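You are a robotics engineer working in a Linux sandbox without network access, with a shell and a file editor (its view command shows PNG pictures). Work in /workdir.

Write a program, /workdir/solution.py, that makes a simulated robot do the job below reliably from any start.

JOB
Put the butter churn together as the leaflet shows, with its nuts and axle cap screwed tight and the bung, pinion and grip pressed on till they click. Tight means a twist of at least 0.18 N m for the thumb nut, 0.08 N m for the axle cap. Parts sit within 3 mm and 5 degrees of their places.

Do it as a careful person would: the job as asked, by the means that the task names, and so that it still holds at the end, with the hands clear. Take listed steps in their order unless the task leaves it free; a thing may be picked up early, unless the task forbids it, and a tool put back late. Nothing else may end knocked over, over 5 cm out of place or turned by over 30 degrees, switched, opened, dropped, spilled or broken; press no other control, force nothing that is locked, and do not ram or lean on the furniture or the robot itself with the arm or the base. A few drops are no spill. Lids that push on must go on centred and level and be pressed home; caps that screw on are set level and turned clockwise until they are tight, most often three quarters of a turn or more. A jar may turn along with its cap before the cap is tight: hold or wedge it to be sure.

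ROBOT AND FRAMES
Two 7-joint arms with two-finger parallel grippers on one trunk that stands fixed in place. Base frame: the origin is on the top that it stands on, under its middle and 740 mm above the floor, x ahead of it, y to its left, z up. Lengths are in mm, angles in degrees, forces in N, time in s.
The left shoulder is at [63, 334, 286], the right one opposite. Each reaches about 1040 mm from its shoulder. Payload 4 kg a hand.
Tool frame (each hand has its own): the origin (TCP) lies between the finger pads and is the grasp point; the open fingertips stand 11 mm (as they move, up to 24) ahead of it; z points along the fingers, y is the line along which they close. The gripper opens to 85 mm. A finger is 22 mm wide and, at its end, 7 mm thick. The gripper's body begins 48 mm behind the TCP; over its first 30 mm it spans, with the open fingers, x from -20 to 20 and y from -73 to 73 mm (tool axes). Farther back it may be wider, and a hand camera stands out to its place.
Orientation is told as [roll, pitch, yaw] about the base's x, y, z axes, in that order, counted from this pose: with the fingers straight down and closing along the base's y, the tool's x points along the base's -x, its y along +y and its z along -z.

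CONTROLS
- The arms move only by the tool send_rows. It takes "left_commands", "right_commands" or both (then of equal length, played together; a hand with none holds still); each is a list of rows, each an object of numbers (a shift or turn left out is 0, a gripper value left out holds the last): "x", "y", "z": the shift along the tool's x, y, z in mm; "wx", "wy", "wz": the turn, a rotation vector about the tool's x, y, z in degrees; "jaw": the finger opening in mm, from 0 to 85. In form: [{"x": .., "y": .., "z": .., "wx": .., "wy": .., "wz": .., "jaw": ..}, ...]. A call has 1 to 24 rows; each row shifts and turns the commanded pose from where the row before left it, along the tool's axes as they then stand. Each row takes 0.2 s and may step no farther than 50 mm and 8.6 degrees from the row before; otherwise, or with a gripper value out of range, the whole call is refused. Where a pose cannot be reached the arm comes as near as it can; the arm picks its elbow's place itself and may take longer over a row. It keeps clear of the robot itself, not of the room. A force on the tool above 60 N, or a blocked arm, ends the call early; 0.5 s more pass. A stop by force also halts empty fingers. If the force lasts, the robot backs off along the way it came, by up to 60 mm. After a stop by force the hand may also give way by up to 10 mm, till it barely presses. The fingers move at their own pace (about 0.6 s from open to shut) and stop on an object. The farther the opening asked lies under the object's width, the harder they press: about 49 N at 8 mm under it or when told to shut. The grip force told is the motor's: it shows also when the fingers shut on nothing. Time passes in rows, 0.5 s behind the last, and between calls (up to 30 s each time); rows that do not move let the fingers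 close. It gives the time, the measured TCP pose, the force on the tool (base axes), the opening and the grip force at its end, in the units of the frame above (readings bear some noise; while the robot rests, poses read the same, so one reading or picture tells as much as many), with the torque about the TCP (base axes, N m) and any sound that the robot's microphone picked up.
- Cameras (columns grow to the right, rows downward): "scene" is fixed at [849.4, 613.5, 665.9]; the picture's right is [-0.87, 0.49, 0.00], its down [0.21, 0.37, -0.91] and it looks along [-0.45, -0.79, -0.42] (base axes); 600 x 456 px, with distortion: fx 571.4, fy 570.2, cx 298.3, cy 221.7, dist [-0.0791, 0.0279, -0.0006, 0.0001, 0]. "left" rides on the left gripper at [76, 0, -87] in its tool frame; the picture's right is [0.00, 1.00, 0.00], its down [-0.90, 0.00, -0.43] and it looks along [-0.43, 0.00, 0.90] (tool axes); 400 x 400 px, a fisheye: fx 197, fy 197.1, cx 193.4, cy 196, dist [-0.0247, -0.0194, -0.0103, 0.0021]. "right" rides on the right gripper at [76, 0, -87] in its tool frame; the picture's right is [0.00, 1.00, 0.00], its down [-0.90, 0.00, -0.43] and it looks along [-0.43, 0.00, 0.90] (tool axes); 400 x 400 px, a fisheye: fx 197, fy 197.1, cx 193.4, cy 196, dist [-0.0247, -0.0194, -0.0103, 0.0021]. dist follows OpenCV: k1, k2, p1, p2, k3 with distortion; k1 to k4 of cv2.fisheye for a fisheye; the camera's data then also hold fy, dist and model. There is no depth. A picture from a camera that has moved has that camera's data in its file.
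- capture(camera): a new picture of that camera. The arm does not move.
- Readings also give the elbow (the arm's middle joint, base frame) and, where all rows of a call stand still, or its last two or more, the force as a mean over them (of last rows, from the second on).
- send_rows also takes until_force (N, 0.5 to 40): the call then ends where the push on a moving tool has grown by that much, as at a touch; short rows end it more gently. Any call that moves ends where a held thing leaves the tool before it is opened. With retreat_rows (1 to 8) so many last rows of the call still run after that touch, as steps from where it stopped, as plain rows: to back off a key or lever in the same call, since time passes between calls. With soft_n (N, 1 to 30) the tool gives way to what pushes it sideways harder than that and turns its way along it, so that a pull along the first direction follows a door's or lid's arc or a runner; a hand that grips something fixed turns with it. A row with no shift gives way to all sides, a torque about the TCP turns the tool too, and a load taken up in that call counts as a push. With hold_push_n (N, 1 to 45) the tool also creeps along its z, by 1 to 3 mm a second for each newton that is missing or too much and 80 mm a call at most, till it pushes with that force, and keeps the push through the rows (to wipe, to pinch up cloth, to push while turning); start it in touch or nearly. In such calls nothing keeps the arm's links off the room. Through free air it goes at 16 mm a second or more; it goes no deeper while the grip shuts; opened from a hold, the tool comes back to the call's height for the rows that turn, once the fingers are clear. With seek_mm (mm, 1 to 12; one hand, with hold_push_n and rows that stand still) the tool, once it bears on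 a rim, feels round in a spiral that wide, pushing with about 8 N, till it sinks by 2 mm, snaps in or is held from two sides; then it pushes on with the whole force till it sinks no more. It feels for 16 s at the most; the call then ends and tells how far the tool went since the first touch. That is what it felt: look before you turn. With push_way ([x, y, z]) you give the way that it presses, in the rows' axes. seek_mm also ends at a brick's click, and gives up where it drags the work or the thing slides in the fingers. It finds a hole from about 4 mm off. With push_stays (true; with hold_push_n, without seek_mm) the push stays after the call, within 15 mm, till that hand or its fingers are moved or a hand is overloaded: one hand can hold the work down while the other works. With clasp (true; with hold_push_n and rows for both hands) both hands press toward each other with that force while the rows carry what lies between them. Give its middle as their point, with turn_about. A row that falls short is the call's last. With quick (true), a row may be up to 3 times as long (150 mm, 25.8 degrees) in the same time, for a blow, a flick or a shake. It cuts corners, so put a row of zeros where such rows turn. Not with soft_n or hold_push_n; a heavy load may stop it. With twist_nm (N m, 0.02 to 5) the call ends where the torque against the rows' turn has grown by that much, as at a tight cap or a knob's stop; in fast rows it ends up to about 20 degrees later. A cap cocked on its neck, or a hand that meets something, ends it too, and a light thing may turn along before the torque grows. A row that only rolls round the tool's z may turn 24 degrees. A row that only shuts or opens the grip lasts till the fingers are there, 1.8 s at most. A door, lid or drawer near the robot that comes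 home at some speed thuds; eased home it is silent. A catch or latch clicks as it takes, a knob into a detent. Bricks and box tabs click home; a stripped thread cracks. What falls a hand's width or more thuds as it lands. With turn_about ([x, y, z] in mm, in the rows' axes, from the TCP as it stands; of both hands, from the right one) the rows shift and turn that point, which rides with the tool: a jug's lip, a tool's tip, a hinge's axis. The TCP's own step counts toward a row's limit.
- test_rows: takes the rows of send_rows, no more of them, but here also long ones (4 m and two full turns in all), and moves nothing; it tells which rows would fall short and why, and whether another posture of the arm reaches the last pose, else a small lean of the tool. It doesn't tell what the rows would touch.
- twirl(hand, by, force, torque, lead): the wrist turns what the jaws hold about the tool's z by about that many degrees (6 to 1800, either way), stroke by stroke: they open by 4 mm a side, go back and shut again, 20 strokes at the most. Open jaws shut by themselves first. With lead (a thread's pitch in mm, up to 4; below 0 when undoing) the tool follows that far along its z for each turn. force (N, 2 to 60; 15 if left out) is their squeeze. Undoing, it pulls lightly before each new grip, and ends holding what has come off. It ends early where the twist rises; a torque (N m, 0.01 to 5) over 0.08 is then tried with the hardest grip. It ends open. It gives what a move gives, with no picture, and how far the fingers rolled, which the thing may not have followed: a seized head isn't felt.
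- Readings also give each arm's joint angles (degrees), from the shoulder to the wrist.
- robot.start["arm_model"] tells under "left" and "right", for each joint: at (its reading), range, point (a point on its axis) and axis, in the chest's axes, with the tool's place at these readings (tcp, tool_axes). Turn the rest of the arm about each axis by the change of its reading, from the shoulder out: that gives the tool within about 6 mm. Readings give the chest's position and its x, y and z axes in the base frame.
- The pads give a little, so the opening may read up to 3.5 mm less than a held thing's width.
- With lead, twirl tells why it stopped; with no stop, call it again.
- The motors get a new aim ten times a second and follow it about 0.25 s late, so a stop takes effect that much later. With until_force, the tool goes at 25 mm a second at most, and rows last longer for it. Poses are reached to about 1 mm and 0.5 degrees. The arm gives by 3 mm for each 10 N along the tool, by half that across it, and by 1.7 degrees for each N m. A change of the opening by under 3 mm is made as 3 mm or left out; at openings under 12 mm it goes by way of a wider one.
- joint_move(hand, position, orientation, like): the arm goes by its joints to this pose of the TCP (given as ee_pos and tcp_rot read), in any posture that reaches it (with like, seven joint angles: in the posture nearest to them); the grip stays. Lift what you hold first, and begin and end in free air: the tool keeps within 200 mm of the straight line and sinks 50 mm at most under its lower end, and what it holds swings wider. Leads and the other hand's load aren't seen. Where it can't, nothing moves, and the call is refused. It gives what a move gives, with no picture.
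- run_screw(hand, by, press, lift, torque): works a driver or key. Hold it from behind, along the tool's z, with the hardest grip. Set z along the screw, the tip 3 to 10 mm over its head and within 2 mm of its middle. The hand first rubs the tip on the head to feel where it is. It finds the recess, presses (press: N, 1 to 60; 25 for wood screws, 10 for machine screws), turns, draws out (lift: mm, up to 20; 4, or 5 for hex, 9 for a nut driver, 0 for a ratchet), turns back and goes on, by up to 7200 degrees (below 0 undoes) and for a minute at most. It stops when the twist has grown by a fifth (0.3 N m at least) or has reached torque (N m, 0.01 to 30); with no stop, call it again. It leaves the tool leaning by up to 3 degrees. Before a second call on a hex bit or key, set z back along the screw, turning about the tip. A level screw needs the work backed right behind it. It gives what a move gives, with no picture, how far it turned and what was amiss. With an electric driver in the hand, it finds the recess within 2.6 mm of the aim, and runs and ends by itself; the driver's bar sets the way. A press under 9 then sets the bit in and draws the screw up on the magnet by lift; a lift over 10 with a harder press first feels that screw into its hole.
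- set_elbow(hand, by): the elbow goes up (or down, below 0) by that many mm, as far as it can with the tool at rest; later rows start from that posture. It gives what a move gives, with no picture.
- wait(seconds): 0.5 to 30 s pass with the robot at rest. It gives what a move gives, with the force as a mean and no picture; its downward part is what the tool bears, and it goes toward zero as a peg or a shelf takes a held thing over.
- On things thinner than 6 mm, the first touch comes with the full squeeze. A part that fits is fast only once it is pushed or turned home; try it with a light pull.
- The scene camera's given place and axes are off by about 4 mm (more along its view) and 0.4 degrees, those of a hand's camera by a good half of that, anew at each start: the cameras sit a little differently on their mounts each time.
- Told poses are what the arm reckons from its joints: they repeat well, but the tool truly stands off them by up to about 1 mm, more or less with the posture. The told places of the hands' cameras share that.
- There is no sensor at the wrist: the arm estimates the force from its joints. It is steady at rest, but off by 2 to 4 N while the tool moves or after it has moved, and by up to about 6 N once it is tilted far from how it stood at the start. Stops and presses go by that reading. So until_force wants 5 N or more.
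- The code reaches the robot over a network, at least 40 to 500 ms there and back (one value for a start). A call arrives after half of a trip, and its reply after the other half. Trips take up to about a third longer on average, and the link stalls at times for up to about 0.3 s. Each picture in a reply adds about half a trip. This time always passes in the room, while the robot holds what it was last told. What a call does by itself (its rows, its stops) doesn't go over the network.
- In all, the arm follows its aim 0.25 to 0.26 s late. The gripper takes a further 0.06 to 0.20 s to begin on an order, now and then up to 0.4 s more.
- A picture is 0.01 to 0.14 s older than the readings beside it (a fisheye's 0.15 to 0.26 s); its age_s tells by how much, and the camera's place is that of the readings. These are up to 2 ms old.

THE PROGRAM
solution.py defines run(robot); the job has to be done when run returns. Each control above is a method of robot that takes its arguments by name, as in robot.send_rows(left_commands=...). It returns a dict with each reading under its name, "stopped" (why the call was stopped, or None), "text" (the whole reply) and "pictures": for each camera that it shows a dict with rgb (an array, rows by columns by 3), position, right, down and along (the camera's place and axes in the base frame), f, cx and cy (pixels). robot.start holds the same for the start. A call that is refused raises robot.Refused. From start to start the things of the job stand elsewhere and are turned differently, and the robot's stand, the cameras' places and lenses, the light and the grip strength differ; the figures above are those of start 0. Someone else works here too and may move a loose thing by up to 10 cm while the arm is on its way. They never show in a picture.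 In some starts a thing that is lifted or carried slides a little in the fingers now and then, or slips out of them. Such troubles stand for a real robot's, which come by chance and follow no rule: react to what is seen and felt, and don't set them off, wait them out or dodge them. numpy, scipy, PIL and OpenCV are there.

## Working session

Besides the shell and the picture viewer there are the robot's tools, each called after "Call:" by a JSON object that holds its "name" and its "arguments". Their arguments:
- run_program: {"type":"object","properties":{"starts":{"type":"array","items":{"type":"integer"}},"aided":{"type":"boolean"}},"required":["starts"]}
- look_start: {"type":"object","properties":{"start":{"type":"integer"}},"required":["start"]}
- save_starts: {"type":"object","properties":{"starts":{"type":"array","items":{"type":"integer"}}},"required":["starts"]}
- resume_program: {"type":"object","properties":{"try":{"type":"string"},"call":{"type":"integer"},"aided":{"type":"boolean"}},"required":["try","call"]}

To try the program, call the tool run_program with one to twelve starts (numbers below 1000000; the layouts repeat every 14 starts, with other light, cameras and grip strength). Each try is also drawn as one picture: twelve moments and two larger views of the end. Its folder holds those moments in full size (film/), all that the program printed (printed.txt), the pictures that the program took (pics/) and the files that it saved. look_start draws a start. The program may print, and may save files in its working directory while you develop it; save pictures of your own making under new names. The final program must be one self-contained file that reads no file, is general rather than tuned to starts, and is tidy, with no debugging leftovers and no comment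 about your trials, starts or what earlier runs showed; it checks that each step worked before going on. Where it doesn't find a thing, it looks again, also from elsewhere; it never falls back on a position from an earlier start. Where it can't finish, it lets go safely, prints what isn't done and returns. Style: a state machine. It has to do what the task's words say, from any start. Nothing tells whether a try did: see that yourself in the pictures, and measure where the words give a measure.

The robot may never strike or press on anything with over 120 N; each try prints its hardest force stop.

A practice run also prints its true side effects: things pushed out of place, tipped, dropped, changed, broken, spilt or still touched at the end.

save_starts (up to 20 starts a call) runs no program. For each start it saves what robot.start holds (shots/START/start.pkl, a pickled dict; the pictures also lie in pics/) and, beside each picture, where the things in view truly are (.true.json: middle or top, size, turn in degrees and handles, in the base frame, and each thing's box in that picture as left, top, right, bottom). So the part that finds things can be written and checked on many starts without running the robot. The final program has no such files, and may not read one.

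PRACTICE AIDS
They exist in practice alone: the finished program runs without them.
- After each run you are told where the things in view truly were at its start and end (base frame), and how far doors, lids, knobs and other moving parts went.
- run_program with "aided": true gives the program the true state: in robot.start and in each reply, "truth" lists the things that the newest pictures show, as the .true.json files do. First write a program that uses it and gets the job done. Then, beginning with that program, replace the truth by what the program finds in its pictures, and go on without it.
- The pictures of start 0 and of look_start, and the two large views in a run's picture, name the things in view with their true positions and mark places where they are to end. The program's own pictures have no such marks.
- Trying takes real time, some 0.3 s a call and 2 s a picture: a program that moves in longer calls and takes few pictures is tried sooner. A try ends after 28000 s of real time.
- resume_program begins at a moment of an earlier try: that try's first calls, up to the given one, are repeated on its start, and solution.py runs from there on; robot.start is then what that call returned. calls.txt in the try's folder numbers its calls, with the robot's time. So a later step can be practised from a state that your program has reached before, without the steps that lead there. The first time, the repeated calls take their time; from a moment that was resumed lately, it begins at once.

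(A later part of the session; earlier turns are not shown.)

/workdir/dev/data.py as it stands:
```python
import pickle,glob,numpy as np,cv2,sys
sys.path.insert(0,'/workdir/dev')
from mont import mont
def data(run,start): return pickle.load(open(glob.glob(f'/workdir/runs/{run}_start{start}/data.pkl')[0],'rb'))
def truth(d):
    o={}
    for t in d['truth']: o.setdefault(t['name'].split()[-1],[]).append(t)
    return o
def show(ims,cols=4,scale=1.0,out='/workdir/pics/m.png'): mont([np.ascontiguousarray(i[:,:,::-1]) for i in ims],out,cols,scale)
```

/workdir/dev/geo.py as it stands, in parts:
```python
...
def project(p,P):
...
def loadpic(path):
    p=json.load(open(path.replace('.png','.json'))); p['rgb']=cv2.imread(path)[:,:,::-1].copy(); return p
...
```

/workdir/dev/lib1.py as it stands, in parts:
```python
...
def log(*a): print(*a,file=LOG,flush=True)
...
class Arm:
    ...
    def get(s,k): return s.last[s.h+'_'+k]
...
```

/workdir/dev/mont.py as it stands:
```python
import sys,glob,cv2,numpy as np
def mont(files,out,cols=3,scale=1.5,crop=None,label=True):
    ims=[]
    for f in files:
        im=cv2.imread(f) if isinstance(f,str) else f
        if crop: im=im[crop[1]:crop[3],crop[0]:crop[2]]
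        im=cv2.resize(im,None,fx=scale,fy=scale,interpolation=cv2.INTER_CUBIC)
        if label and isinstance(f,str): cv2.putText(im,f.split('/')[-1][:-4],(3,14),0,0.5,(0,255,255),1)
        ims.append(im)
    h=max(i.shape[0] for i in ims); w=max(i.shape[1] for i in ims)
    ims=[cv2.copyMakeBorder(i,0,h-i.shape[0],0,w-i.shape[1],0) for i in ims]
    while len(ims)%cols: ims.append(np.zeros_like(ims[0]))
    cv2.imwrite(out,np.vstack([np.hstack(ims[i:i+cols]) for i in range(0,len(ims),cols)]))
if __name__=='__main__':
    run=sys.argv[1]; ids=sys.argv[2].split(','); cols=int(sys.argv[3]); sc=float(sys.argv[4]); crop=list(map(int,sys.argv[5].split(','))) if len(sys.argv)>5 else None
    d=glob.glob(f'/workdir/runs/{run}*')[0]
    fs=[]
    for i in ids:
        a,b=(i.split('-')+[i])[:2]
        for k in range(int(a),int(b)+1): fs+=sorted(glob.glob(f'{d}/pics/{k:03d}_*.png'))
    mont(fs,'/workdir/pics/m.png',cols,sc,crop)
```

View /workdir/pics/m.png

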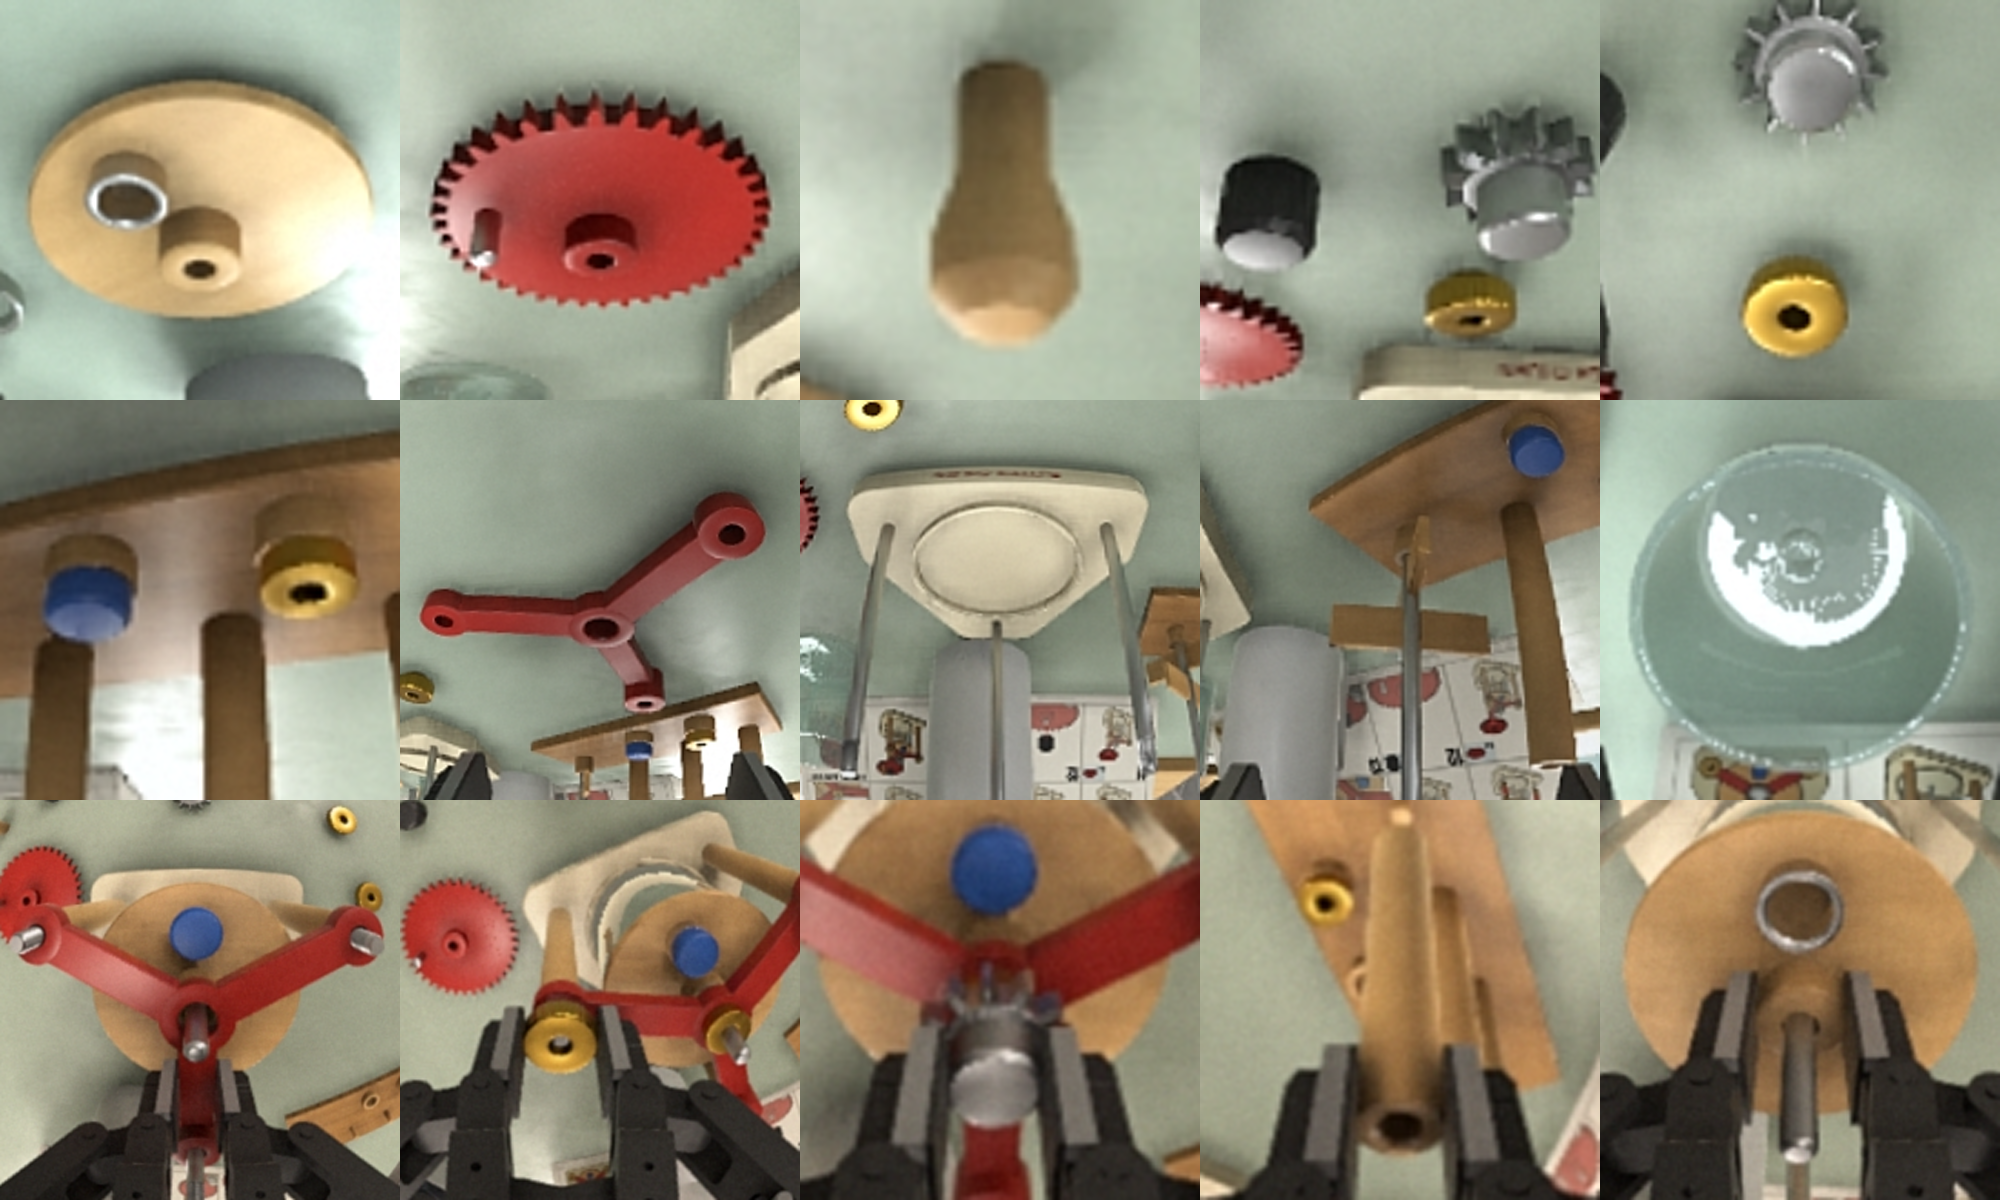

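```bash
cd /workdir
python3 -c "import matplotlib; print(matplotlib.__version__)"; python3 - <<'E'
import sys; sys.path.insert(0,'/workdir/dev')
from data import *; from geo import *
spec={'base':(20,0,35),'lid':(11,16,45),'wheel':(9,14,42),'bridge':(9,0,0),'nut':(12,6,11),'cap':(17,0,8),'pinion':(15,0,11),'grip':(30,0,6),'bung':(27,0,6),'bush':(28,5,8),'jar':(30,0,35),'pillar':(100,0,4),'table':(0,0,0),'rack':(10,0,8)}
S={k:[] for k in spec}
rng=np.random.default_rng(0)
for s in range(100,108):
    D=data('015',s)
    for d in D:
        p=d['pic']; im=p['rgb'].astype(np.float32)+6; L=np.log(im)
        X=np.c_[rng.uniform(100,440,600),rng.uniform(-700,-20,600),np.zeros(600)]
        def samp(X):
            uv=project(p,X); ok=(np.hypot(uv[:,0]-193,uv[:,1]-196)<185)&(uv[:,1]<215); uv=uv[ok].round().astype(int); q=L[uv[:,1],uv[:,0]]
            return np.c_[q[:,0]-q[:,1],q[:,2]-q[:,1],q[:,1]]
        t=samp(X)
        if len(t)<50: continue
        ref=np.median(t,0); S['table'].append(t-ref)
        if d is D[2] or d is D[-3]: print(s,d['hand'],ref.round(3))
        for k,ts in truth(d).items():
            for tt in ts:
                if k not in spec: continue
                z,r0,r1=spec[k]; a=rng.uniform(0,6.3,20); r=rng.uniform(r0,r1,20); c=np.array(tt['centre'][:2]); f=np.radians(tt['yaw']-90)
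                if k=='bridge': c=c-15*np.array([np.cos(f),np.sin(f)])
                if np.linalg.norm(c-p['position'][:2])>0.8*p['position'][2]: continue
                S[k].append(samp(np.c_[c[0]+r*np.cos(a),c[1]+r*np.sin(a),np.full(20,z)])-ref)
                if k=='bung':
                    c=c+30*np.array([-np.sin(f),np.cos(f)]); S['rack'].append(samp(np.c_[c[0]+r*np.cos(a),c[1]+r*np.sin(a),np.full(20,10)])-ref)
np.set_printoptions(precision=2,suppress=True)
for k,v in S.items():
    v=np.vstack(v); print(f'{k:8s}',len(v),'u',np.percentile(v[:,0],[3,15,50,85,97]),'v',np.percentile(v[:,1],[3,15,50,85,97]),'l',np.percentile(v[:,2],[3,15,50,85,97]))
E
```

```text
100 right [-0.01  -0.15   5.106]
100 left [-0.031 -0.116  5.263]
101 right [-0.067 -0.112  5.05 ]
101 left [-0.082 -0.118  5.176]
102 right [-0.048 -0.157  5.215]
102 left [-0.055 -0.145  5.231]
103 right [-0.027 -0.197  5.024]
103 left [-0.016 -0.173  5.066]
104 right [-0.051 -0.144  5.318]
104 left [-0.019 -0.139  5.118]
105 right [ 0.012 -0.195  5.147]
105 left [-0.044 -0.163  5.165]
106 right [-0.043 -0.128  5.069]
106 left [-0.088 -0.119  5.13 ]
107 right [-0.095 -0.084  5.278]
107 left [-0.066 -0.083  5.252]
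base     1250 u [0.07 0.09 0.11 0.12 0.12] v [-0.06 -0.05 -0.04 -0.01  0.03] l [-0.01  0.09  0.18  0.26  0.31]
lid      1190 u [0.1  0.15 0.24 0.27 0.28] v [-0.28 -0.25 -0.21 -0.14  0.01] l [-0.42 -0.09  0.09  0.2   0.26]
wheel    1614 u [0.42 0.64 0.95 1.09 1.18] v [-0.02  0.01  0.04  0.07  0.09] l [-1.12 -1.04 -0.89 -0.49 -0.16]
bridge   1040 u [0.33 0.47 1.07 1.2  1.26] v [-0.05 -0.03  0.02  0.08  0.09] l [-1.22 -1.15 -1.03 -0.28 -0.11]
nut      2799 u [0.1  0.21 0.28 0.31 0.34] v [-0.9  -0.79 -0.68 -0.5  -0.27] l [-0.63 -0.43 -0.19  0.07  0.3 ]
cap      1809 u [0.03 0.05 0.07 0.08 0.09] v [0.03 0.08 0.1  0.11 0.12] l [-1.1  -0.93 -0.77 -0.55 -0.42]
pinion   1735 u [0.02 0.04 0.06 0.07 0.09] v [0.05 0.08 0.1  0.11 0.14] l [-0.43 -0.21  0.11  0.3   0.43]
grip     1645 u [0.14 0.19 0.25 0.27 0.28] v [-0.31 -0.27 -0.24 -0.2  -0.15] l [-0.23 -0.08  0.06  0.16  0.25]
bung     720 u [-0.42 -0.38 -0.28 -0.2  -0.03] v [0.42 0.53 0.6  0.64 0.67] l [-0.66 -0.61 -0.54 -0.39 -0.27]
bush     640 u [0.25 0.29 0.33 0.37 0.57] v [-1.49 -0.88 -0.74 -0.64 -0.47] l [-1.46 -0.68 -0.42 -0.15  0.04]
jar      927 u [-0.07 -0.06 -0.02 -0.    0.02] v [-0.01  0.01  0.03  0.05  0.09] l [-0.29 -0.21 -0.08  0.04  0.23]
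pillar   1239 u [0.25 0.28 0.31 0.33 0.42] v [-0.63 -0.38 -0.35 -0.27 -0.21] l [-1.36 -0.45 -0.32 -0.11  0.08]
table    48485 u [-0.02 -0.01  0.    0.12  0.86] v [-0.26 -0.04  0.    0.01  0.04] l [-0.89 -0.23  0.    0.11  0.22]
rack     715 u [0.24 0.28 0.32 0.35 0.37] v [-0.34 -0.32 -0.24 -0.17 -0.11] l [-0.44 -0.41 -0.32 -0.17 -0.05]Traceback (most recent call last):
  File "<string>", line 1, in <module>
    import matplotlib; print(matplotlib.__version__)
    ^^^^^^^^^^^^^^^^^
ModuleNotFoundError: No module named 'matplotlib'
```

```bash
cd /workdir; python3 - <<'E'
import sys; sys.path.insert(0,'/workdir/dev')
from data import *; from geo import *
def og(p,c,yaw,half,z,s,step=10):
    n=int(2*half/s); a=np.radians(yaw); g=(np.arange(n)*s-half)
    X,Y=np.meshgrid(g,g,indexing='ij')
    P=np.c_[c[0]+X.ravel()*np.cos(a)-Y.ravel()*np.sin(a),c[1]+X.ravel()*np.sin(a)+Y.ravel()*np.cos(a),np.full(X.size,z)]
    uv=project(p,P).reshape(n,n,2).astype(np.float32); im=cv2.remap(p['rgb'],uv[...,0],uv[...,1],cv2.INTER_CUBIC)
    for k in range(-int(half//step),int(half//step)+1):
        for j in range(-int(half//step),int(half//step)+1):
            cv2.circle(im,(int(round((half+k*step)/s)),int(round((half+j*step)/s))),1 if (k%5 or j%5) else 3,(0,255,255),-1)
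    return im
D=data('015',106); T=truth(D[2]); b=T['base'][0]; a=b['yaw']-90
c=np.array(b['centre'][:2])+10*np.array([np.cos(np.radians(a)),np.sin(np.radians(a))])
d=[x for x in D if x['tag']=='base'][0]
r=[x for x in D if x['tag']=='bung'][0]; ps=sorted(truth(r)['pillar'],key=lambda t:t['centre'][1]); print(ps)
br=[x for x in D if x['tag']=='bridge'][0]; t=truth(br)['bridge'][0]; ab=t['yaw']-90
show([og(d['pic'],c,a,100,20,0.25),og(r['pic'],ps[1]['centre'],ps[1]['yaw']-90,140,10,0.35),og(br['pic'],np.array(t['centre'][:2])+15*np.array([np.cos(np.radians(ab)),np.sin(np.radians(ab))]),ab,100,9.5,0.25)],3,0.85)
E
```

```text
[{'name': 'pillar', 'centre': [145.0, -650.0, 70.0], 'size': [18.0, 17.0, 120.0], 'yaw': 97.0, 'tilt': 0, 'foot_top_z': [10.0, 130.0]}, {'name': 'pillar', 'centre': [139.0, -599.0, 70.0], 'size': [18.0, 17.0, 120.0], 'yaw': 97.0, 'tilt': 0, 'foot_top_z': [10.0, 130.0]}, {'name': 'pillar', 'centre': [133.0, -547.0, 70.0], 'size': [18.0, 17.0, 120.0], 'yaw': 97.0, 'tilt': 0, 'foot_top_z': [10.0, 130.0]}]
```

View /workdir/pics/m.png

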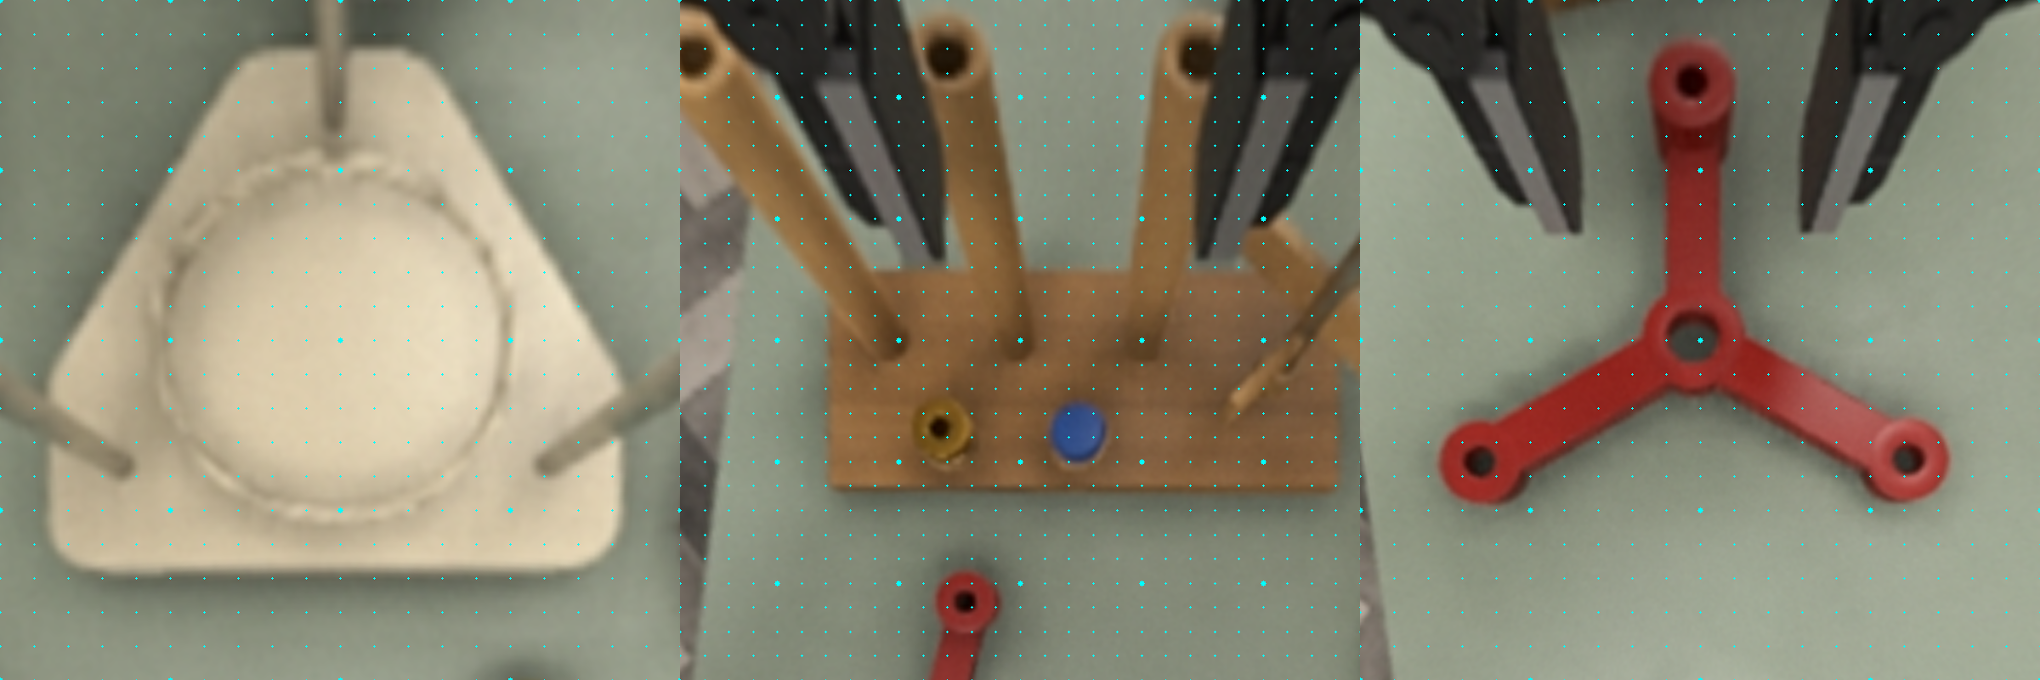

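```bash
mkdir -p /workdir/dev/src; cd /workdir/dev/src; cat > 00_head.py <<'E'
"""Puts the butter churn together as its leaflet shows.

The hand cameras find the parts by colour and measure them by fitting their outlines. A state machine takes
each step of the leaflet through find, take, place and check. Lengths are in mm, angles in degrees.
"""
import itertools
from dataclasses import dataclass, field, replace

import cv2
import numpy as np
from scipy import ndimage
from scipy.spatial.transform import Rotation

UP = np.array([0.0, 0.0, 1.0])


def wrap(angle):
    return (angle + 180) % 360 - 180


def unit(angle):
    return np.array([np.cos(np.radians(angle)), np.sin(np.radians(angle)), 0.0])


def bearing(vector):
    return float(np.degrees(np.arctan2(vector[1], vector[0])))


def level(point, z=0.0):
    return np.array([point[0], point[1], z], float)


def span(a, b):
    """The horizontal distance of two points."""
    return float(np.hypot(a[0] - b[0], a[1] - b[1]))


def turn(*rotation_vector):
    return Rotation.from_rotvec(np.array(rotation_vector, float), degrees=True).as_matrix()


E
cat > 10_shapes.py <<'E'
# ---------------------------------------------------------------- shapes

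@dataclass(frozen=True)
class Drum:
    """An upright cylinder with chamfered ends. `shows` names the edges that a picture can be trusted to show:
    t(op), b(ottom), s(ides), and h(ole) for the mouth of its bore."""
    radius: float
    low: float
    high: float
    x: float = 0.0
    y: float = 0.0
    bore: float = 0.0
    chamfer: float = 0.0
    shows: str = "tbsh"
    opaque: bool = True

    def edges(self, eye, pace):
        """Points on the edges seen from `eye`, their directions, and their outward directions."""
        centre = np.array([self.x, self.y, 0.0])
        found = []
        circles = {"t": (self.radius, self.high - self.chamfer), "b": (self.radius, self.low + self.chamfer),
                   "h": (self.bore, self.high)}
        for name, (radius, z) in circles.items():
            if name in self.shows and radius:
                angles = np.linspace(0, 2 * np.pi, max(8, int(2 * np.pi * radius / pace)), endpoint=False)
                out = np.c_[np.cos(angles), np.sin(angles), 0 * angles]
                found.append((centre + radius * out + z * UP, np.cross(UP, out), -out if name == "h" else out))
        distance = span(eye, centre)
        if "s" in self.shows and distance > 1.5 * self.radius:
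            length = self.high - self.low - 2 * self.chamfer
            count = max(1, int(length * distance / np.linalg.norm(eye - centre - self.high * UP) / pace))
            heights = self.low + self.chamfer + length * (np.arange(count) + 0.5) / count
            for side in (-1, 1):
                out = unit(bearing(eye - centre) + side * np.degrees(np.arccos(self.radius / distance)))
                points = centre + self.radius * out + np.outer(heights, UP)
                found.append((points, np.tile(UP, (count, 1)), np.tile(out, (count, 1))))
        return found

    def crossing(self, starts, ways):
        """Where the lines starts + t * ways enter and leave the footprint."""
        offset = starts[:, :2] - (self.x, self.y)
        a = np.maximum((ways[:, :2] ** 2).sum(1), 1e-9)
        b = (offset * ways[:, :2]).sum(1)
        root = np.sqrt(np.maximum(b * b - a * ((offset ** 2).sum(1) - (self.radius - 0.3) ** 2), 0))
        return (-b - root) / a, (-b + root) / a

    def outside(self, points):
        """How far the points lie outside the footprint."""
        return np.hypot(points[:, 0] - self.x, points[:, 1] - self.y) - self.radius


@dataclass(frozen=True)
class Block:
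    """An upright prism over a convex polygon (counterclockwise) with rounded corners."""
    corners: tuple
    low: float
    high: float
    rounding: float = 0.0
    shows: str = "tb"
    opaque: bool = True

    def sides(self):
        starts = np.array([level(corner) for corner in self.corners])
        ways = np.roll(starts, -1, axis=0) - starts
        lengths = np.linalg.norm(ways, axis=1)
        return starts, ways / lengths[:, None], np.cross(ways / lengths[:, None], UP), lengths

    def edges(self, eye, pace):
        found = []
        for start, way, out, length in zip(*self.sides()):
            steps = np.arange(self.rounding + pace / 2, length - self.rounding, pace)
            for name, z in (("t", self.high), ("b", self.low)):
                if name in self.shows and len(steps):
                    points = start + np.outer(steps, way) + z * UP
                    found.append((points, np.tile(way, (len(steps), 1)), np.tile(out, (len(steps), 1))))
        return found

    def crossing(self, starts, ways):
        corners, _, outs, _ = self.sides()
        depth = (corners * outs).sum(1) - 0.3 - starts @ outs.T
        rate = ways @ outs.T + 1e-9
        return np.where(rate < 0, depth / rate, -np.inf).max(1), np.where(rate > 0, depth / rate, np.inf).min(1)

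    def outside(self, points):
        corners, _, outs, _ = self.sides()
        return (points @ outs.T - (corners * outs).sum(1)).max(1)


def bar(start, end, width, low, high, **more):
    start, end = level(start), level(end)
    side = unit(bearing(end - start) + 90) * width / 2
    return Block(tuple(tuple(p[:2]) for p in (start - side, end - side, end + side, start + side)), low, high, **more)


# Each part's origin is the middle of its foot, and its x axis points to the churn's front.
REAR_ROD, LEFT_ROD, RIGHT_ROD = (-66.0, 0.0), (36.0, 62.35), (36.0, -62.35)
FILLER, CRANK_PIN = (32.0, 0.0), (0.0, 35.0)
RACK_PILLARS = ((-16.0, -78.0), (-16.0, -26.0), (-16.0, 26.0))
RACK_DASHER, RACK_BUNG, RACK_BUSH = (0.0, 78.0), (26.0, 0.0), (26.0, -52.0)
PLATE = ((66, -84), (66, 84), (12, 84), (-86, 26), (-86, -26), (12, -84))

SHAPES = {
    "base": (Block(PLATE, 0, 20, rounding=12), Drum(4, 20, 192, *REAR_ROD, chamfer=1, shows="ts"),
             Drum(4, 20, 163, *LEFT_ROD, chamfer=1, shows="ts"), Drum(4, 20, 163, *RIGHT_ROD, chamfer=1, shows="ts")),
    "rack": (bar((0, -104), (0, 104), 90, 0, 10, rounding=2),),
    "jar": (Drum(48, 0, 95, shows="tbs", opaque=False),),
    "dasher": (Drum(4, 70, 149, chamfer=1, shows="ts"), Drum(35, 15, 70, shows="", opaque=False)),
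    "lid": (Drum(51, 0, 11), Drum(12, 11, 25, bore=4.7, shows="tsh"), Drum(10.5, 11, 25, *FILLER, bore=8, shows="th")),
    "bung": (Drum(10.5, 9, 17, chamfer=1),),
    "pillar": (Drum(9, 0, 120, bore=4.7, shows="tsh"),),
    "bridge": (Drum(14, 0, 12, bore=7.5), Drum(12, 0, 19, *REAR_ROD, bore=4.7),
               Drum(12, 0, 10, *LEFT_ROD, bore=4.7), Drum(12, 0, 10, *RIGHT_ROD, bore=4.7),
               *(bar((0, 0), rod, 16, 0, 9.5, rounding=14) for rod in (REAR_ROD, LEFT_ROD, RIGHT_ROD))),
    "bush": (Drum(11, 12, 18, bore=4.3),),
    "nut": (Drum(14, 3, 14, bore=4.3, chamfer=1),),
    "pinion": (Drum(9.7, 10, 23, chamfer=1, shows="ts"), Drum(17, 0, 10, shows="", opaque=False)),
    "wheel": (Drum(49, 0, 9, shows="t"), Drum(11, 9, 17, bore=4.5, shows="tsh"),
              Drum(3.5, 9, 24, *CRANK_PIN, shows="ts")),
    "cap": (Drum(12, 0, 19, chamfer=1.5),),
    "grip": (Drum(10, 27, 33, shows="ts"), Drum(7, 0, 16, shows="bs"), Drum(7, 16, 40, shows="")),
}


@dataclass(eq=False)
class Body:
    """A part, and where it is believed to be."""
    kind: str
    origin: np.ndarray
    axes: np.ndarray = field(default_factory=lambda: np.eye(3))

    @property
    def solids(self):
        return SHAPES[self.kind]

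    @property
    def yaw(self):
        return bearing(self.axes[:, 0])

    @property
    def tilt(self):
        return float(np.degrees(np.arccos(min(self.axes[2, 2], 1.0))))

    @property
    def top(self):
        return self.origin[2] + max(solid.high for solid in self.solids)

    def at(self, spot, z=0.0):
        return self.origin + self.axes @ level(spot, z)

    def local(self, points):
        return (points - self.origin) @ self.axes

    def hides(self, points, eye):
        starts = self.local(points)
        ways = self.local(eye) - starts
        rise = np.where(abs(ways[:, 2]) < 1e-6, 1e-6, ways[:, 2])
        hidden = np.zeros(len(points), bool)
        for solid in self.solids:
            if solid.opaque:
                enter, leave = solid.crossing(starts, ways)
                under = (solid.low + 0.3 - starts[:, 2]) / rise
                over = (solid.high - 0.3 - getattr(solid, "chamfer", 0) - starts[:, 2]) / rise
                enter = np.maximum(np.maximum(enter, np.minimum(under, over)), 0)
                hidden |= enter + 1e-4 < np.minimum(np.minimum(leave, np.maximum(under, over)), 1)
        return hidden

    def clearance(self, points):
        """How far each point lies beside or above the part."""
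        points = self.local(points)
        return np.min([np.maximum(solid.outside(points), points[:, 2] - solid.high) for solid in self.solids], axis=0)


def standing(kind, origin, yaw=0.0):
    return Body(kind, np.array(origin, float), turn(0, 0, yaw))


E
cat > 20_sight.py <<'E'
# ---------------------------------------------------------------- pictures

def fingertip(opening):
    """How far the fingertips stand ahead of the TCP."""
    return float(np.sqrt(56.9 ** 2 - (opening / 2 - 5.5) ** 2) - 32.2)


def box(x, y, z):
    return np.array(list(itertools.product(x, y, z)), float)


def gripper_pieces(opening):
    """Convex pieces of the gripper in its camera's view, in the tool's axes."""
    tip, half = fingertip(opening), opening / 2
    pieces = [box((-20, 22), (-40, 40), (-70, -48))]
    for side in (np.array([1, 1, 1]), np.array([1, -1, 1])):
        pad = box((-11, 11), (half, half + 7), (tip - 38, tip))
        back = np.vstack([box((-7, 7), (half, half + 13), (tip - 18,)), box((-14, 14), (half, half + 19), (tip - 40,))])
        knuckle = box((-19, 19), (half - 1, half + 30), (tip - 56, tip - 38))
        link = np.vstack([knuckle, box((-19, 19), (5, 62), (-62,))])
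        pieces += [pad * side, back * side, link * side]
    return pieces


class Sight:
    """A picture of a hand camera. `mount` corrects the camera's told place and axes (mm and degrees, own axes)."""

    def __init__(self, picture, tool_origin, tool_axes, opening, mount):
        self.picture, self.mount = picture, mount
        self.tool_origin, self.tool_axes = tool_origin, tool_axes
        self.rgb = picture["rgb"].astype(np.float32)
        grey = self.rgb @ np.float32([0.3, 0.59, 0.11])
        self.tones = np.dstack([grey, 1.5 * (self.rgb[..., 0] - grey), 1.5 * (self.rgb[..., 2] - grey)])
        self.told_axes = Rotation.from_matrix(np.array([picture[k] for k in ("right", "down", "along")]).T).as_matrix()
        height, width = grey.shape
        clear = np.zeros((height, width), np.uint8)
        cv2.circle(clear, (round(picture["cx"]), round(picture["cy"])), int(picture["f"]), 1, -1)
        clear[:2] = clear[-2:] = clear[:, :2] = clear[:, -2:] = 0
        for piece in gripper_pieces(opening):
            mixes = np.vstack([(piece * share + corner * (1 - share)) for corner in piece for share in (0, 0.5)])
            outline = cv2.convexHull(self.pixels(tool_origin + mixes @ tool_axes.T).round().astype(np.int32))
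            cv2.fillConvexPoly(clear, outline, 0)
        self.clear = cv2.erode(clear, np.ones((3, 3), np.uint8)).astype(np.float32)

    @property
    def eye(self):
        return np.asarray(self.picture["position"]) + self.told_axes @ self.mount[:3]

    @property
    def axes(self):
        return self.told_axes @ turn(*self.mount[3:])

    def pixels(self, points):
        local = (points - self.eye) @ self.axes
        aside = np.maximum(np.hypot(local[..., 0], local[..., 1]), 1e-9)
        angle = np.arctan2(aside, local[..., 2])
        bent = np.minimum(angle, 1.3) ** 2
        scale = angle * np.polyval([*self.picture["dist"][::-1], 1], bent) / aside
        return np.stack([self.picture["f"] * local[..., 0] * scale + self.picture["cx"],
                         self.picture["fy"] * local[..., 1] * scale + self.picture["cy"]], axis=-1)

    @staticmethod
    def sample(image, pixels):
        pixels = pixels.astype(np.float32)
        return cv2.remap(image, pixels[..., 0], pixels[..., 1], cv2.INTER_LINEAR)


# ---------------------------------------------------------------- measuring by outlines

PROFILE_STEP = 0.5
FREEDOMS = ("x", "y", "z", "roll", "pitch", "yaw", "swell")


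class Edges:
    """The edges that a body should show in a picture, and how much the picture changes across each of them."""

    def __init__(self, sight, body, scene, reach):
        eye = sight.eye
        pace = 2.0 * np.linalg.norm(eye - body.at((0, 0), body.top - body.origin[2])) / sight.picture["f"]
        found = [edge for solid in body.solids for edge in solid.edges(body.local(eye), pace)]
        points, ways, outs = (np.vstack(column) @ body.axes.T for column in zip(*found))
        points += body.origin
        pixels = sight.pixels(points)
        slopes = np.stack([(sight.pixels(points + 0.1 * axis) - pixels) / 0.1 for axis in np.eye(3)], axis=-1)
        along = np.einsum("nij,nj->ni", slopes, ways)
        along /= np.linalg.norm(along, axis=1, keepdims=True) + 1e-9
        across = along[:, ::-1] * (1, -1)
        keep = sight.sample(sight.clear, pixels[:, None] + across[:, None] * np.array([[-1.5], [1.5]])).min(1) > 0.9
        for other in {body, *scene}:
            keep &= ~other.hides(points, eye)
        self.points, self.pixels, self.across = points[keep], pixels[keep], across[keep]
        pull = np.einsum("nij,ni->nj", slopes[keep], self.across)
        degree = np.pi / 180
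        self.by_body = np.c_[pull, np.cross(self.points - body.origin, pull) * degree, (pull * outs[keep]).sum(1)]
        self.by_mount = -np.c_[pull @ sight.axes, np.cross(self.points - eye, pull) @ sight.axes * degree]
        self.offsets = np.arange(-reach - 3, reach + 3.01, PROFILE_STEP)
        self.strength = np.zeros((0, len(self.offsets)))
        if keep.any():
            line = self.pixels[:, None] + self.across[:, None] * self.offsets[:, None]
            tones = np.mean([sight.sample(sight.tones, line + along[keep][:, None] * k) for k in (-0.8, 0, 0.8)], 0)
            change = ndimage.gaussian_filter1d(tones, 0.7 / PROFILE_STEP, axis=1, order=1) / PROFILE_STEP
            self.strength = np.linalg.norm(change, axis=2) * sight.sample(sight.clear, line)

    def crests(self):
        """For each place on each profile, whether an edge is there, how sure that is, and its exact offset."""
        before, here, after = self.strength[:, :-2], self.strength[:, 1:-1], self.strength[:, 2:]
        crest = (here > before) & (here >= after)
        shift = 0.5 * (after - before) / np.maximum(2 * here - before - after, 1e-6)
        return crest * here ** 2 / (here ** 2 + 25), self.offsets[1:-1] + PROFILE_STEP * np.clip(shift, -0.5, 0.5)


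def nudge(body, change):
    body.origin = body.origin + change[:3]
    body.axes = turn(*change[3:6]) @ body.axes


def sweep(sights, body, scene, ranges, frame=np.eye(3)):
    """Moves the body to where its edges match best, on a grid of (reach, step) for each named freedom."""
    grid = np.array(list(itertools.product(*(np.arange(-r, r + 1e-6, s) for r, s in ranges.values()))))
    changes = grid @ directions(ranges, frame).T
    scores = np.zeros(len(changes))
    for sight in sights:
        edges = Edges(sight, body, scene, 24)
        sure = ndimage.gaussian_filter1d(edges.crests()[0], 0.9 / PROFILE_STEP, axis=1)
        places = np.rint((changes @ edges.by_body.T - edges.offsets[1]) / PROFILE_STEP).astype(int)
        scores += sure[np.arange(len(sure)), np.clip(places, 0, sure.shape[1] - 1)].sum(1)
    farness = ((grid / [r for r, _ in ranges.values()]) ** 2).sum(1)
    nudge(body, changes[np.argmax(scores * (1 - 0.05 * farness))])


def directions(names, frame):
    """The named freedoms of a frame as columns of shift, turn and swell in the base's axes."""
    whole = np.eye(7)
    whole[:3, :3] = whole[3:6, 3:6] = frame
    return whole[:, [FREEDOMS.index(name) for name in names]]


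def fit(sights, bodies, scene, frame=np.eye(3), mount_spread=None):
    """Fits the outlines of bodies ({body: {freedom: spread}}), and with mount_spread the camera's mount too.
    Returns, for each body, the share of its edges that the pictures show, and their number."""
    moves = [directions(spreads, frame) for spreads in bodies.values()]
    spread = np.array([s for spreads in bodies.values() for s in spreads.values()] + list(mount_spread or ()))
    ends = np.cumsum([0] + [len(spreads) for spreads in bodies.values()])
    total = np.zeros(len(spread))
    for width in (2.0, 1.0, 0.7):
        rows, sures, offsets, owners = [], [], [], []
        for sight, (index, body) in itertools.product(sights, enumerate(bodies)):
            edges = Edges(sight, body, scene, 4)
            row = np.zeros((len(edges.points), len(spread)))
            row[:, ends[index]:ends[index + 1]] = edges.by_body @ moves[index]
            if mount_spread:
                row[:, -6:] = edges.by_mount
            swell = edges.by_body[:, 6] * (moves[index] @ total[ends[index]:ends[index + 1]])[6]
            sure, offset = edges.crests()
            rows.append(row), sures.append(sure), offsets.append(offset - swell[:, None])
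            owners.append(np.full(len(row), index))
        rows, sures, offsets, owners = (np.concatenate(column) for column in (rows, sures, offsets, owners))
        change = np.zeros(len(spread))
        for _ in range(6):
            likely = sures * np.exp(-0.5 * ((offsets - (rows @ change)[:, None]) / width) ** 2)
            weights = likely / (likely.sum(1, keepdims=True) + 0.25)
            change = np.linalg.solve((rows.T * weights.sum(1)) @ rows + np.diag(spread ** -2.0),
                                     rows.T @ (weights * offsets).sum(1) - total / spread ** 2)
        for index, body in enumerate(bodies):
            nudge(body, moves[index] @ change[ends[index]:ends[index + 1]])
        if mount_spread:
            sights[0].mount += change[-6:]
        total += change
    shown = likely.max(1, initial=0)
    return [(shown[owners == i].sum() / max((owners == i).sum(), 1), (owners == i).sum()) for i in range(len(bodies))]


E
cat > ../vis.py <<'E'
import glob,sys,pickle
sys.path.insert(0,'/workdir/dev')
from data import data,truth,show
for _f in sorted(glob.glob('/workdir/dev/src/[0-3]*.py')): exec(compile(open(_f).read(),_f,'exec'))
np.set_printoptions(precision=2,suppress=True,linewidth=200)
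def sight(d,mount): return Sight(d['pic'],d['pos'],d['rot'],d['w'],mount)
OFF={'base':10,'bridge':15}
def true_bodies(tr):
    out=[]
    for t in tr:
        k=t['name'].split()[-1]; a=t['yaw']-90
        out.append(standing(k,level(t['centre'],t['foot_top_z'][0])+OFF.get(k,0)*unit(a),a))
    ps=sorted([b for b in out if b.kind=='pillar' and 5<b.origin[2]<15],key=lambda b:b.origin[1])
    if len(ps)==3:
        r=standing('rack',[0,0,0],ps[0].yaw); r.origin=level(np.mean([p.origin for p in ps],0))-r.axes@level(RACK_PILLARS[1]); out.append(r)
    return out
def overlay(s,bodies,scene=None,half=None,size=500,centre=None,mask=True,dots=True):
    pts=[Edges(s,b,scene if scene is not None else bodies,4) for b in bodies]
    px=np.vstack([e.pixels for e in pts])
    if centre is None: centre=(px.min(0)+px.max(0))/2 if len(px) else np.array([200,200])
    if half is None: half=max((px.max(0)-px.min(0)).max()/2+10,20) if len(px) else 200
    k=size/(2*half); M=np.array([[k,0,size/2-k*centre[0]],[0,k,size/2-k*centre[1]]])
    im=cv2.warpAffine(s.picture['rgb'],M,(size,size),flags=cv2.INTER_CUBIC)
    if mask:
        m=cv2.warpAffine(s.clear,M,(size,size))>0.5; c,_=cv2.findContours(m.astype(np.uint8),cv2.RETR_LIST,cv2.CHAIN_APPROX_NONE); cv2.drawContours(im,c,-1,(255,0,255),1)
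    if dots:
        for p in px@M[:,:2].T+M[:,2]: cv2.circle(im,(int(p[0]*16),int(p[1]*16)),20,(0,255,255),-1,cv2.LINE_AA,4)
    return im
def label(im,t): cv2.putText(im,str(t),(3,14),0,0.5,(255,255,0),1); return im
E
cd /workdir; cat > /tmp/t1.py <<'E'
exec(open('/workdir/dev/vis.py').read())
import time
for st in range(100,108):
    D=[d for d in data('015',st) if d['hand']=='right']; mount=np.zeros(6)
    S=[sight(d,mount) for d in D[:6]]
    B=true_bodies(D[2]['truth']); use=[b for b in B if b.kind in('base','wheel','bridge')]; o=[b.origin.copy() for b in use]
    t=time.time()
    for k in range(2): r=fit(S,{b:dict(x=5,y=5,yaw=3,swell=.3) for b in use},B,mount_spread=(3,3,3,.3,.3,.3))
    print(st,mount,[(b.kind,(b.origin-oo)[:2],round(q[0],2)) for b,oo,q in zip(use,o,r)],round(time.time()-t,1))
    if st==102:
        ims=[overlay(S[5],[use[0]],B,size=660),overlay(S[2],B,size=660,half=200,centre=(200,200)),overlay(sight(D[7],mount),B,size=660,half=200,centre=(200,200))]
show(ims,3)
E
python3 /tmp/t1.py
```

```text
100 [-0.28  0.58  4.35  0.06  0.25  0.31] [('base', array([ 0.19, -0.31]), np.float64(0.72)), ('bridge', array([-0.03, -0.8 ]), np.float64(0.68)), ('wheel', array([ 1.55, -0.62]), np.float64(0.66))] 0.5
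101 [-1.7   2.9  -1.52 -0.07  0.02  0.07] [('base', array([-0.63, -0.33]), np.float64(0.72)), ('bridge', array([-1.82, -0.02]), np.float64(0.65)), ('wheel', array([-0.16, -0.77]), np.float64(0.66))] 0.5
102 [ 3.15  1.73  1.25 -0.18  0.08  0.11] [('base', array([ 0.55, -0.4 ]), np.float64(0.74)), ('bridge', array([ 0.3 , -2.44]), np.float64(0.74)), ('wheel', array([ 2.21, -1.03]), np.float64(0.65))] 0.5
103 [ 1.71  0.51 -0.69  0.27  0.   -0.08] [('base', array([-0.19, -0.54]), np.float64(0.72)), ('bridge', array([-0.32, -0.79]), np.float64(0.73)), ('wheel', array([ 0.22, -0.35]), np.float64(0.66))] 0.5
104 [ 0.21  0.55 -0.42  0.05  0.28 -0.27] [('base', array([0.33, 0.74]), np.float64(0.75)), ('bridge', array([-0.03,  0.42]), np.float64(0.72)), ('wheel', array([-0.  , -0.57]), np.float64(0.68))] 0.5
105 [-1.3   1.94  0.26  0.05  0.15  0.13] [('base', array([0.68, 0.14]), np.float64(0.72)), ('bridge', array([-0.01, -0.26]), np.float64(0.66)), ('wheel', array([ 0.46, -0.4 ]), np.float64(0.68))] 0.6
106 [-1.74  0.41  2.19 -0.09 -0.03  0.19] [('base', array([-0.73, -0.28]), np.float64(0.72)), ('bridge', array([-1.44, -0.33]), np.float64(0.69)), ('wheel', array([-0.7 , -0.92]), np.float64(0.68))] 0.6
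107 [ 0.45  2.26  0.78  0.05 -0.05  0.1 ] [('base', array([-0.07,  0.09]), np.float64(0.7)), ('bridge', array([ 0.1, -0.2]), np.float64(0.59)), ('wheel', array([ 0.03, -0.65]), np.float64(0.65))] 0.6
```

View /workdir/pics/m.png

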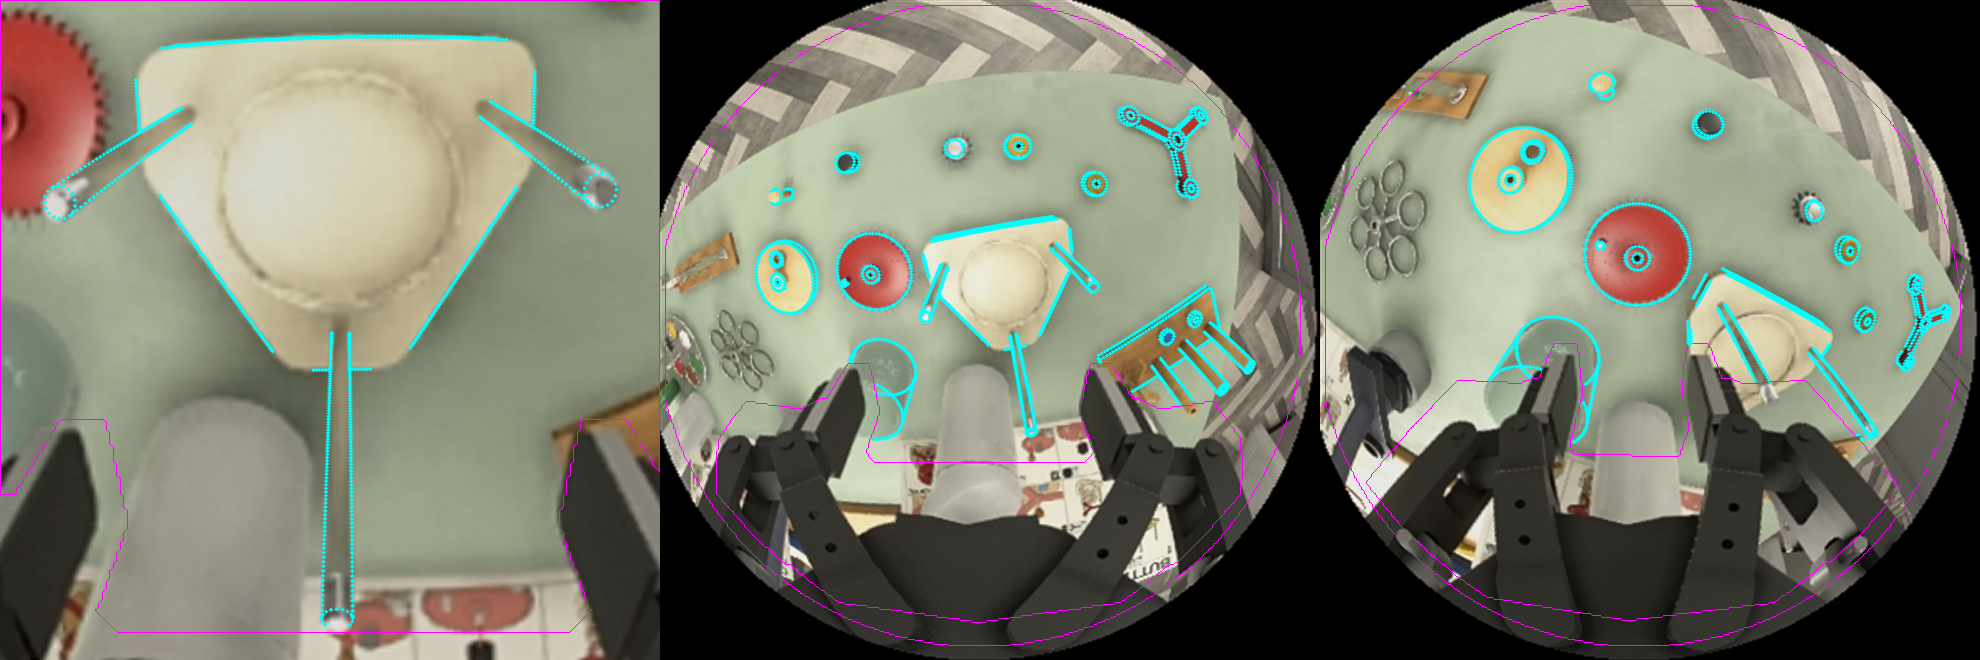

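```bash
cd /workdir; python3 - <<'E'
import re
f='dev/src/20_sight.py'; s=open(f).read()
a=s.index('    pieces = [box((-20'); b=s.index('    return pieces')
s=s[:a]+'''    pieces = [box((-90, 20), (-45, 45), (-70,)), box((-90, 20), (-200, 200), (-90,))]
    for side in (np.array([1, 1, 1]), np.array([1, -1, 1])):
        pad = box((-10.5, 10.5), (half, half + 7), (tip - 38, tip - 0.5))
        back = np.vstack([box((-6, 6), (half, half + 10), (tip - 19,)), box((-7, 7), (half, half + 16), (tip - 38,))])
        knuckle = np.vstack([box((-19, 19), (half + 2, half + 14), (tip - 50, tip - 40)),
                             box((-14, 14), (half + 36,), (tip - 58, tip - 48))])
        link = np.vstack([knuckle, box((-19, 19), (6, 75), (-75,))])
        pieces += [pad * side, back * side, link * side]
'''+s[b:]
open(f,'w').write(s)
E
cat > /tmp/t2.py <<'E'
exec(open('/workdir/dev/vis.py').read())
from geo import loadpic
D=[d for d in data('015',102) if d['hand']=='right']; mount=np.array([ 3.15,  1.73,  1.25, -0.18,  0.08,  0.11])
B=true_bodies(D[2]['truth'])
ims=[overlay(sight(D[i],mount),B,size=660,half=200,centre=(200,200),dots=False) for i in (2,12)]
def old(f,w,mount):
    p=loadpic(f); A=np.array([p['right'],p['down'],p['along']]).T
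    c=np.array([[0,1,0],[-0.9022,0,-0.4313],[-0.4313,0,0.9022]]).T
    R=A@c.T; return Sight(p,np.array(p['position'])-R@[76,0,-87],R,w,mount)
ims.append(overlay(old('runs/010_start7/pics/276_right.png',24,np.zeros(6)),B,size=660,half=200,centre=(200,200),dots=False))
show(ims,3)
E
python3 /tmp/t2.py
```

```text
(no output)
```

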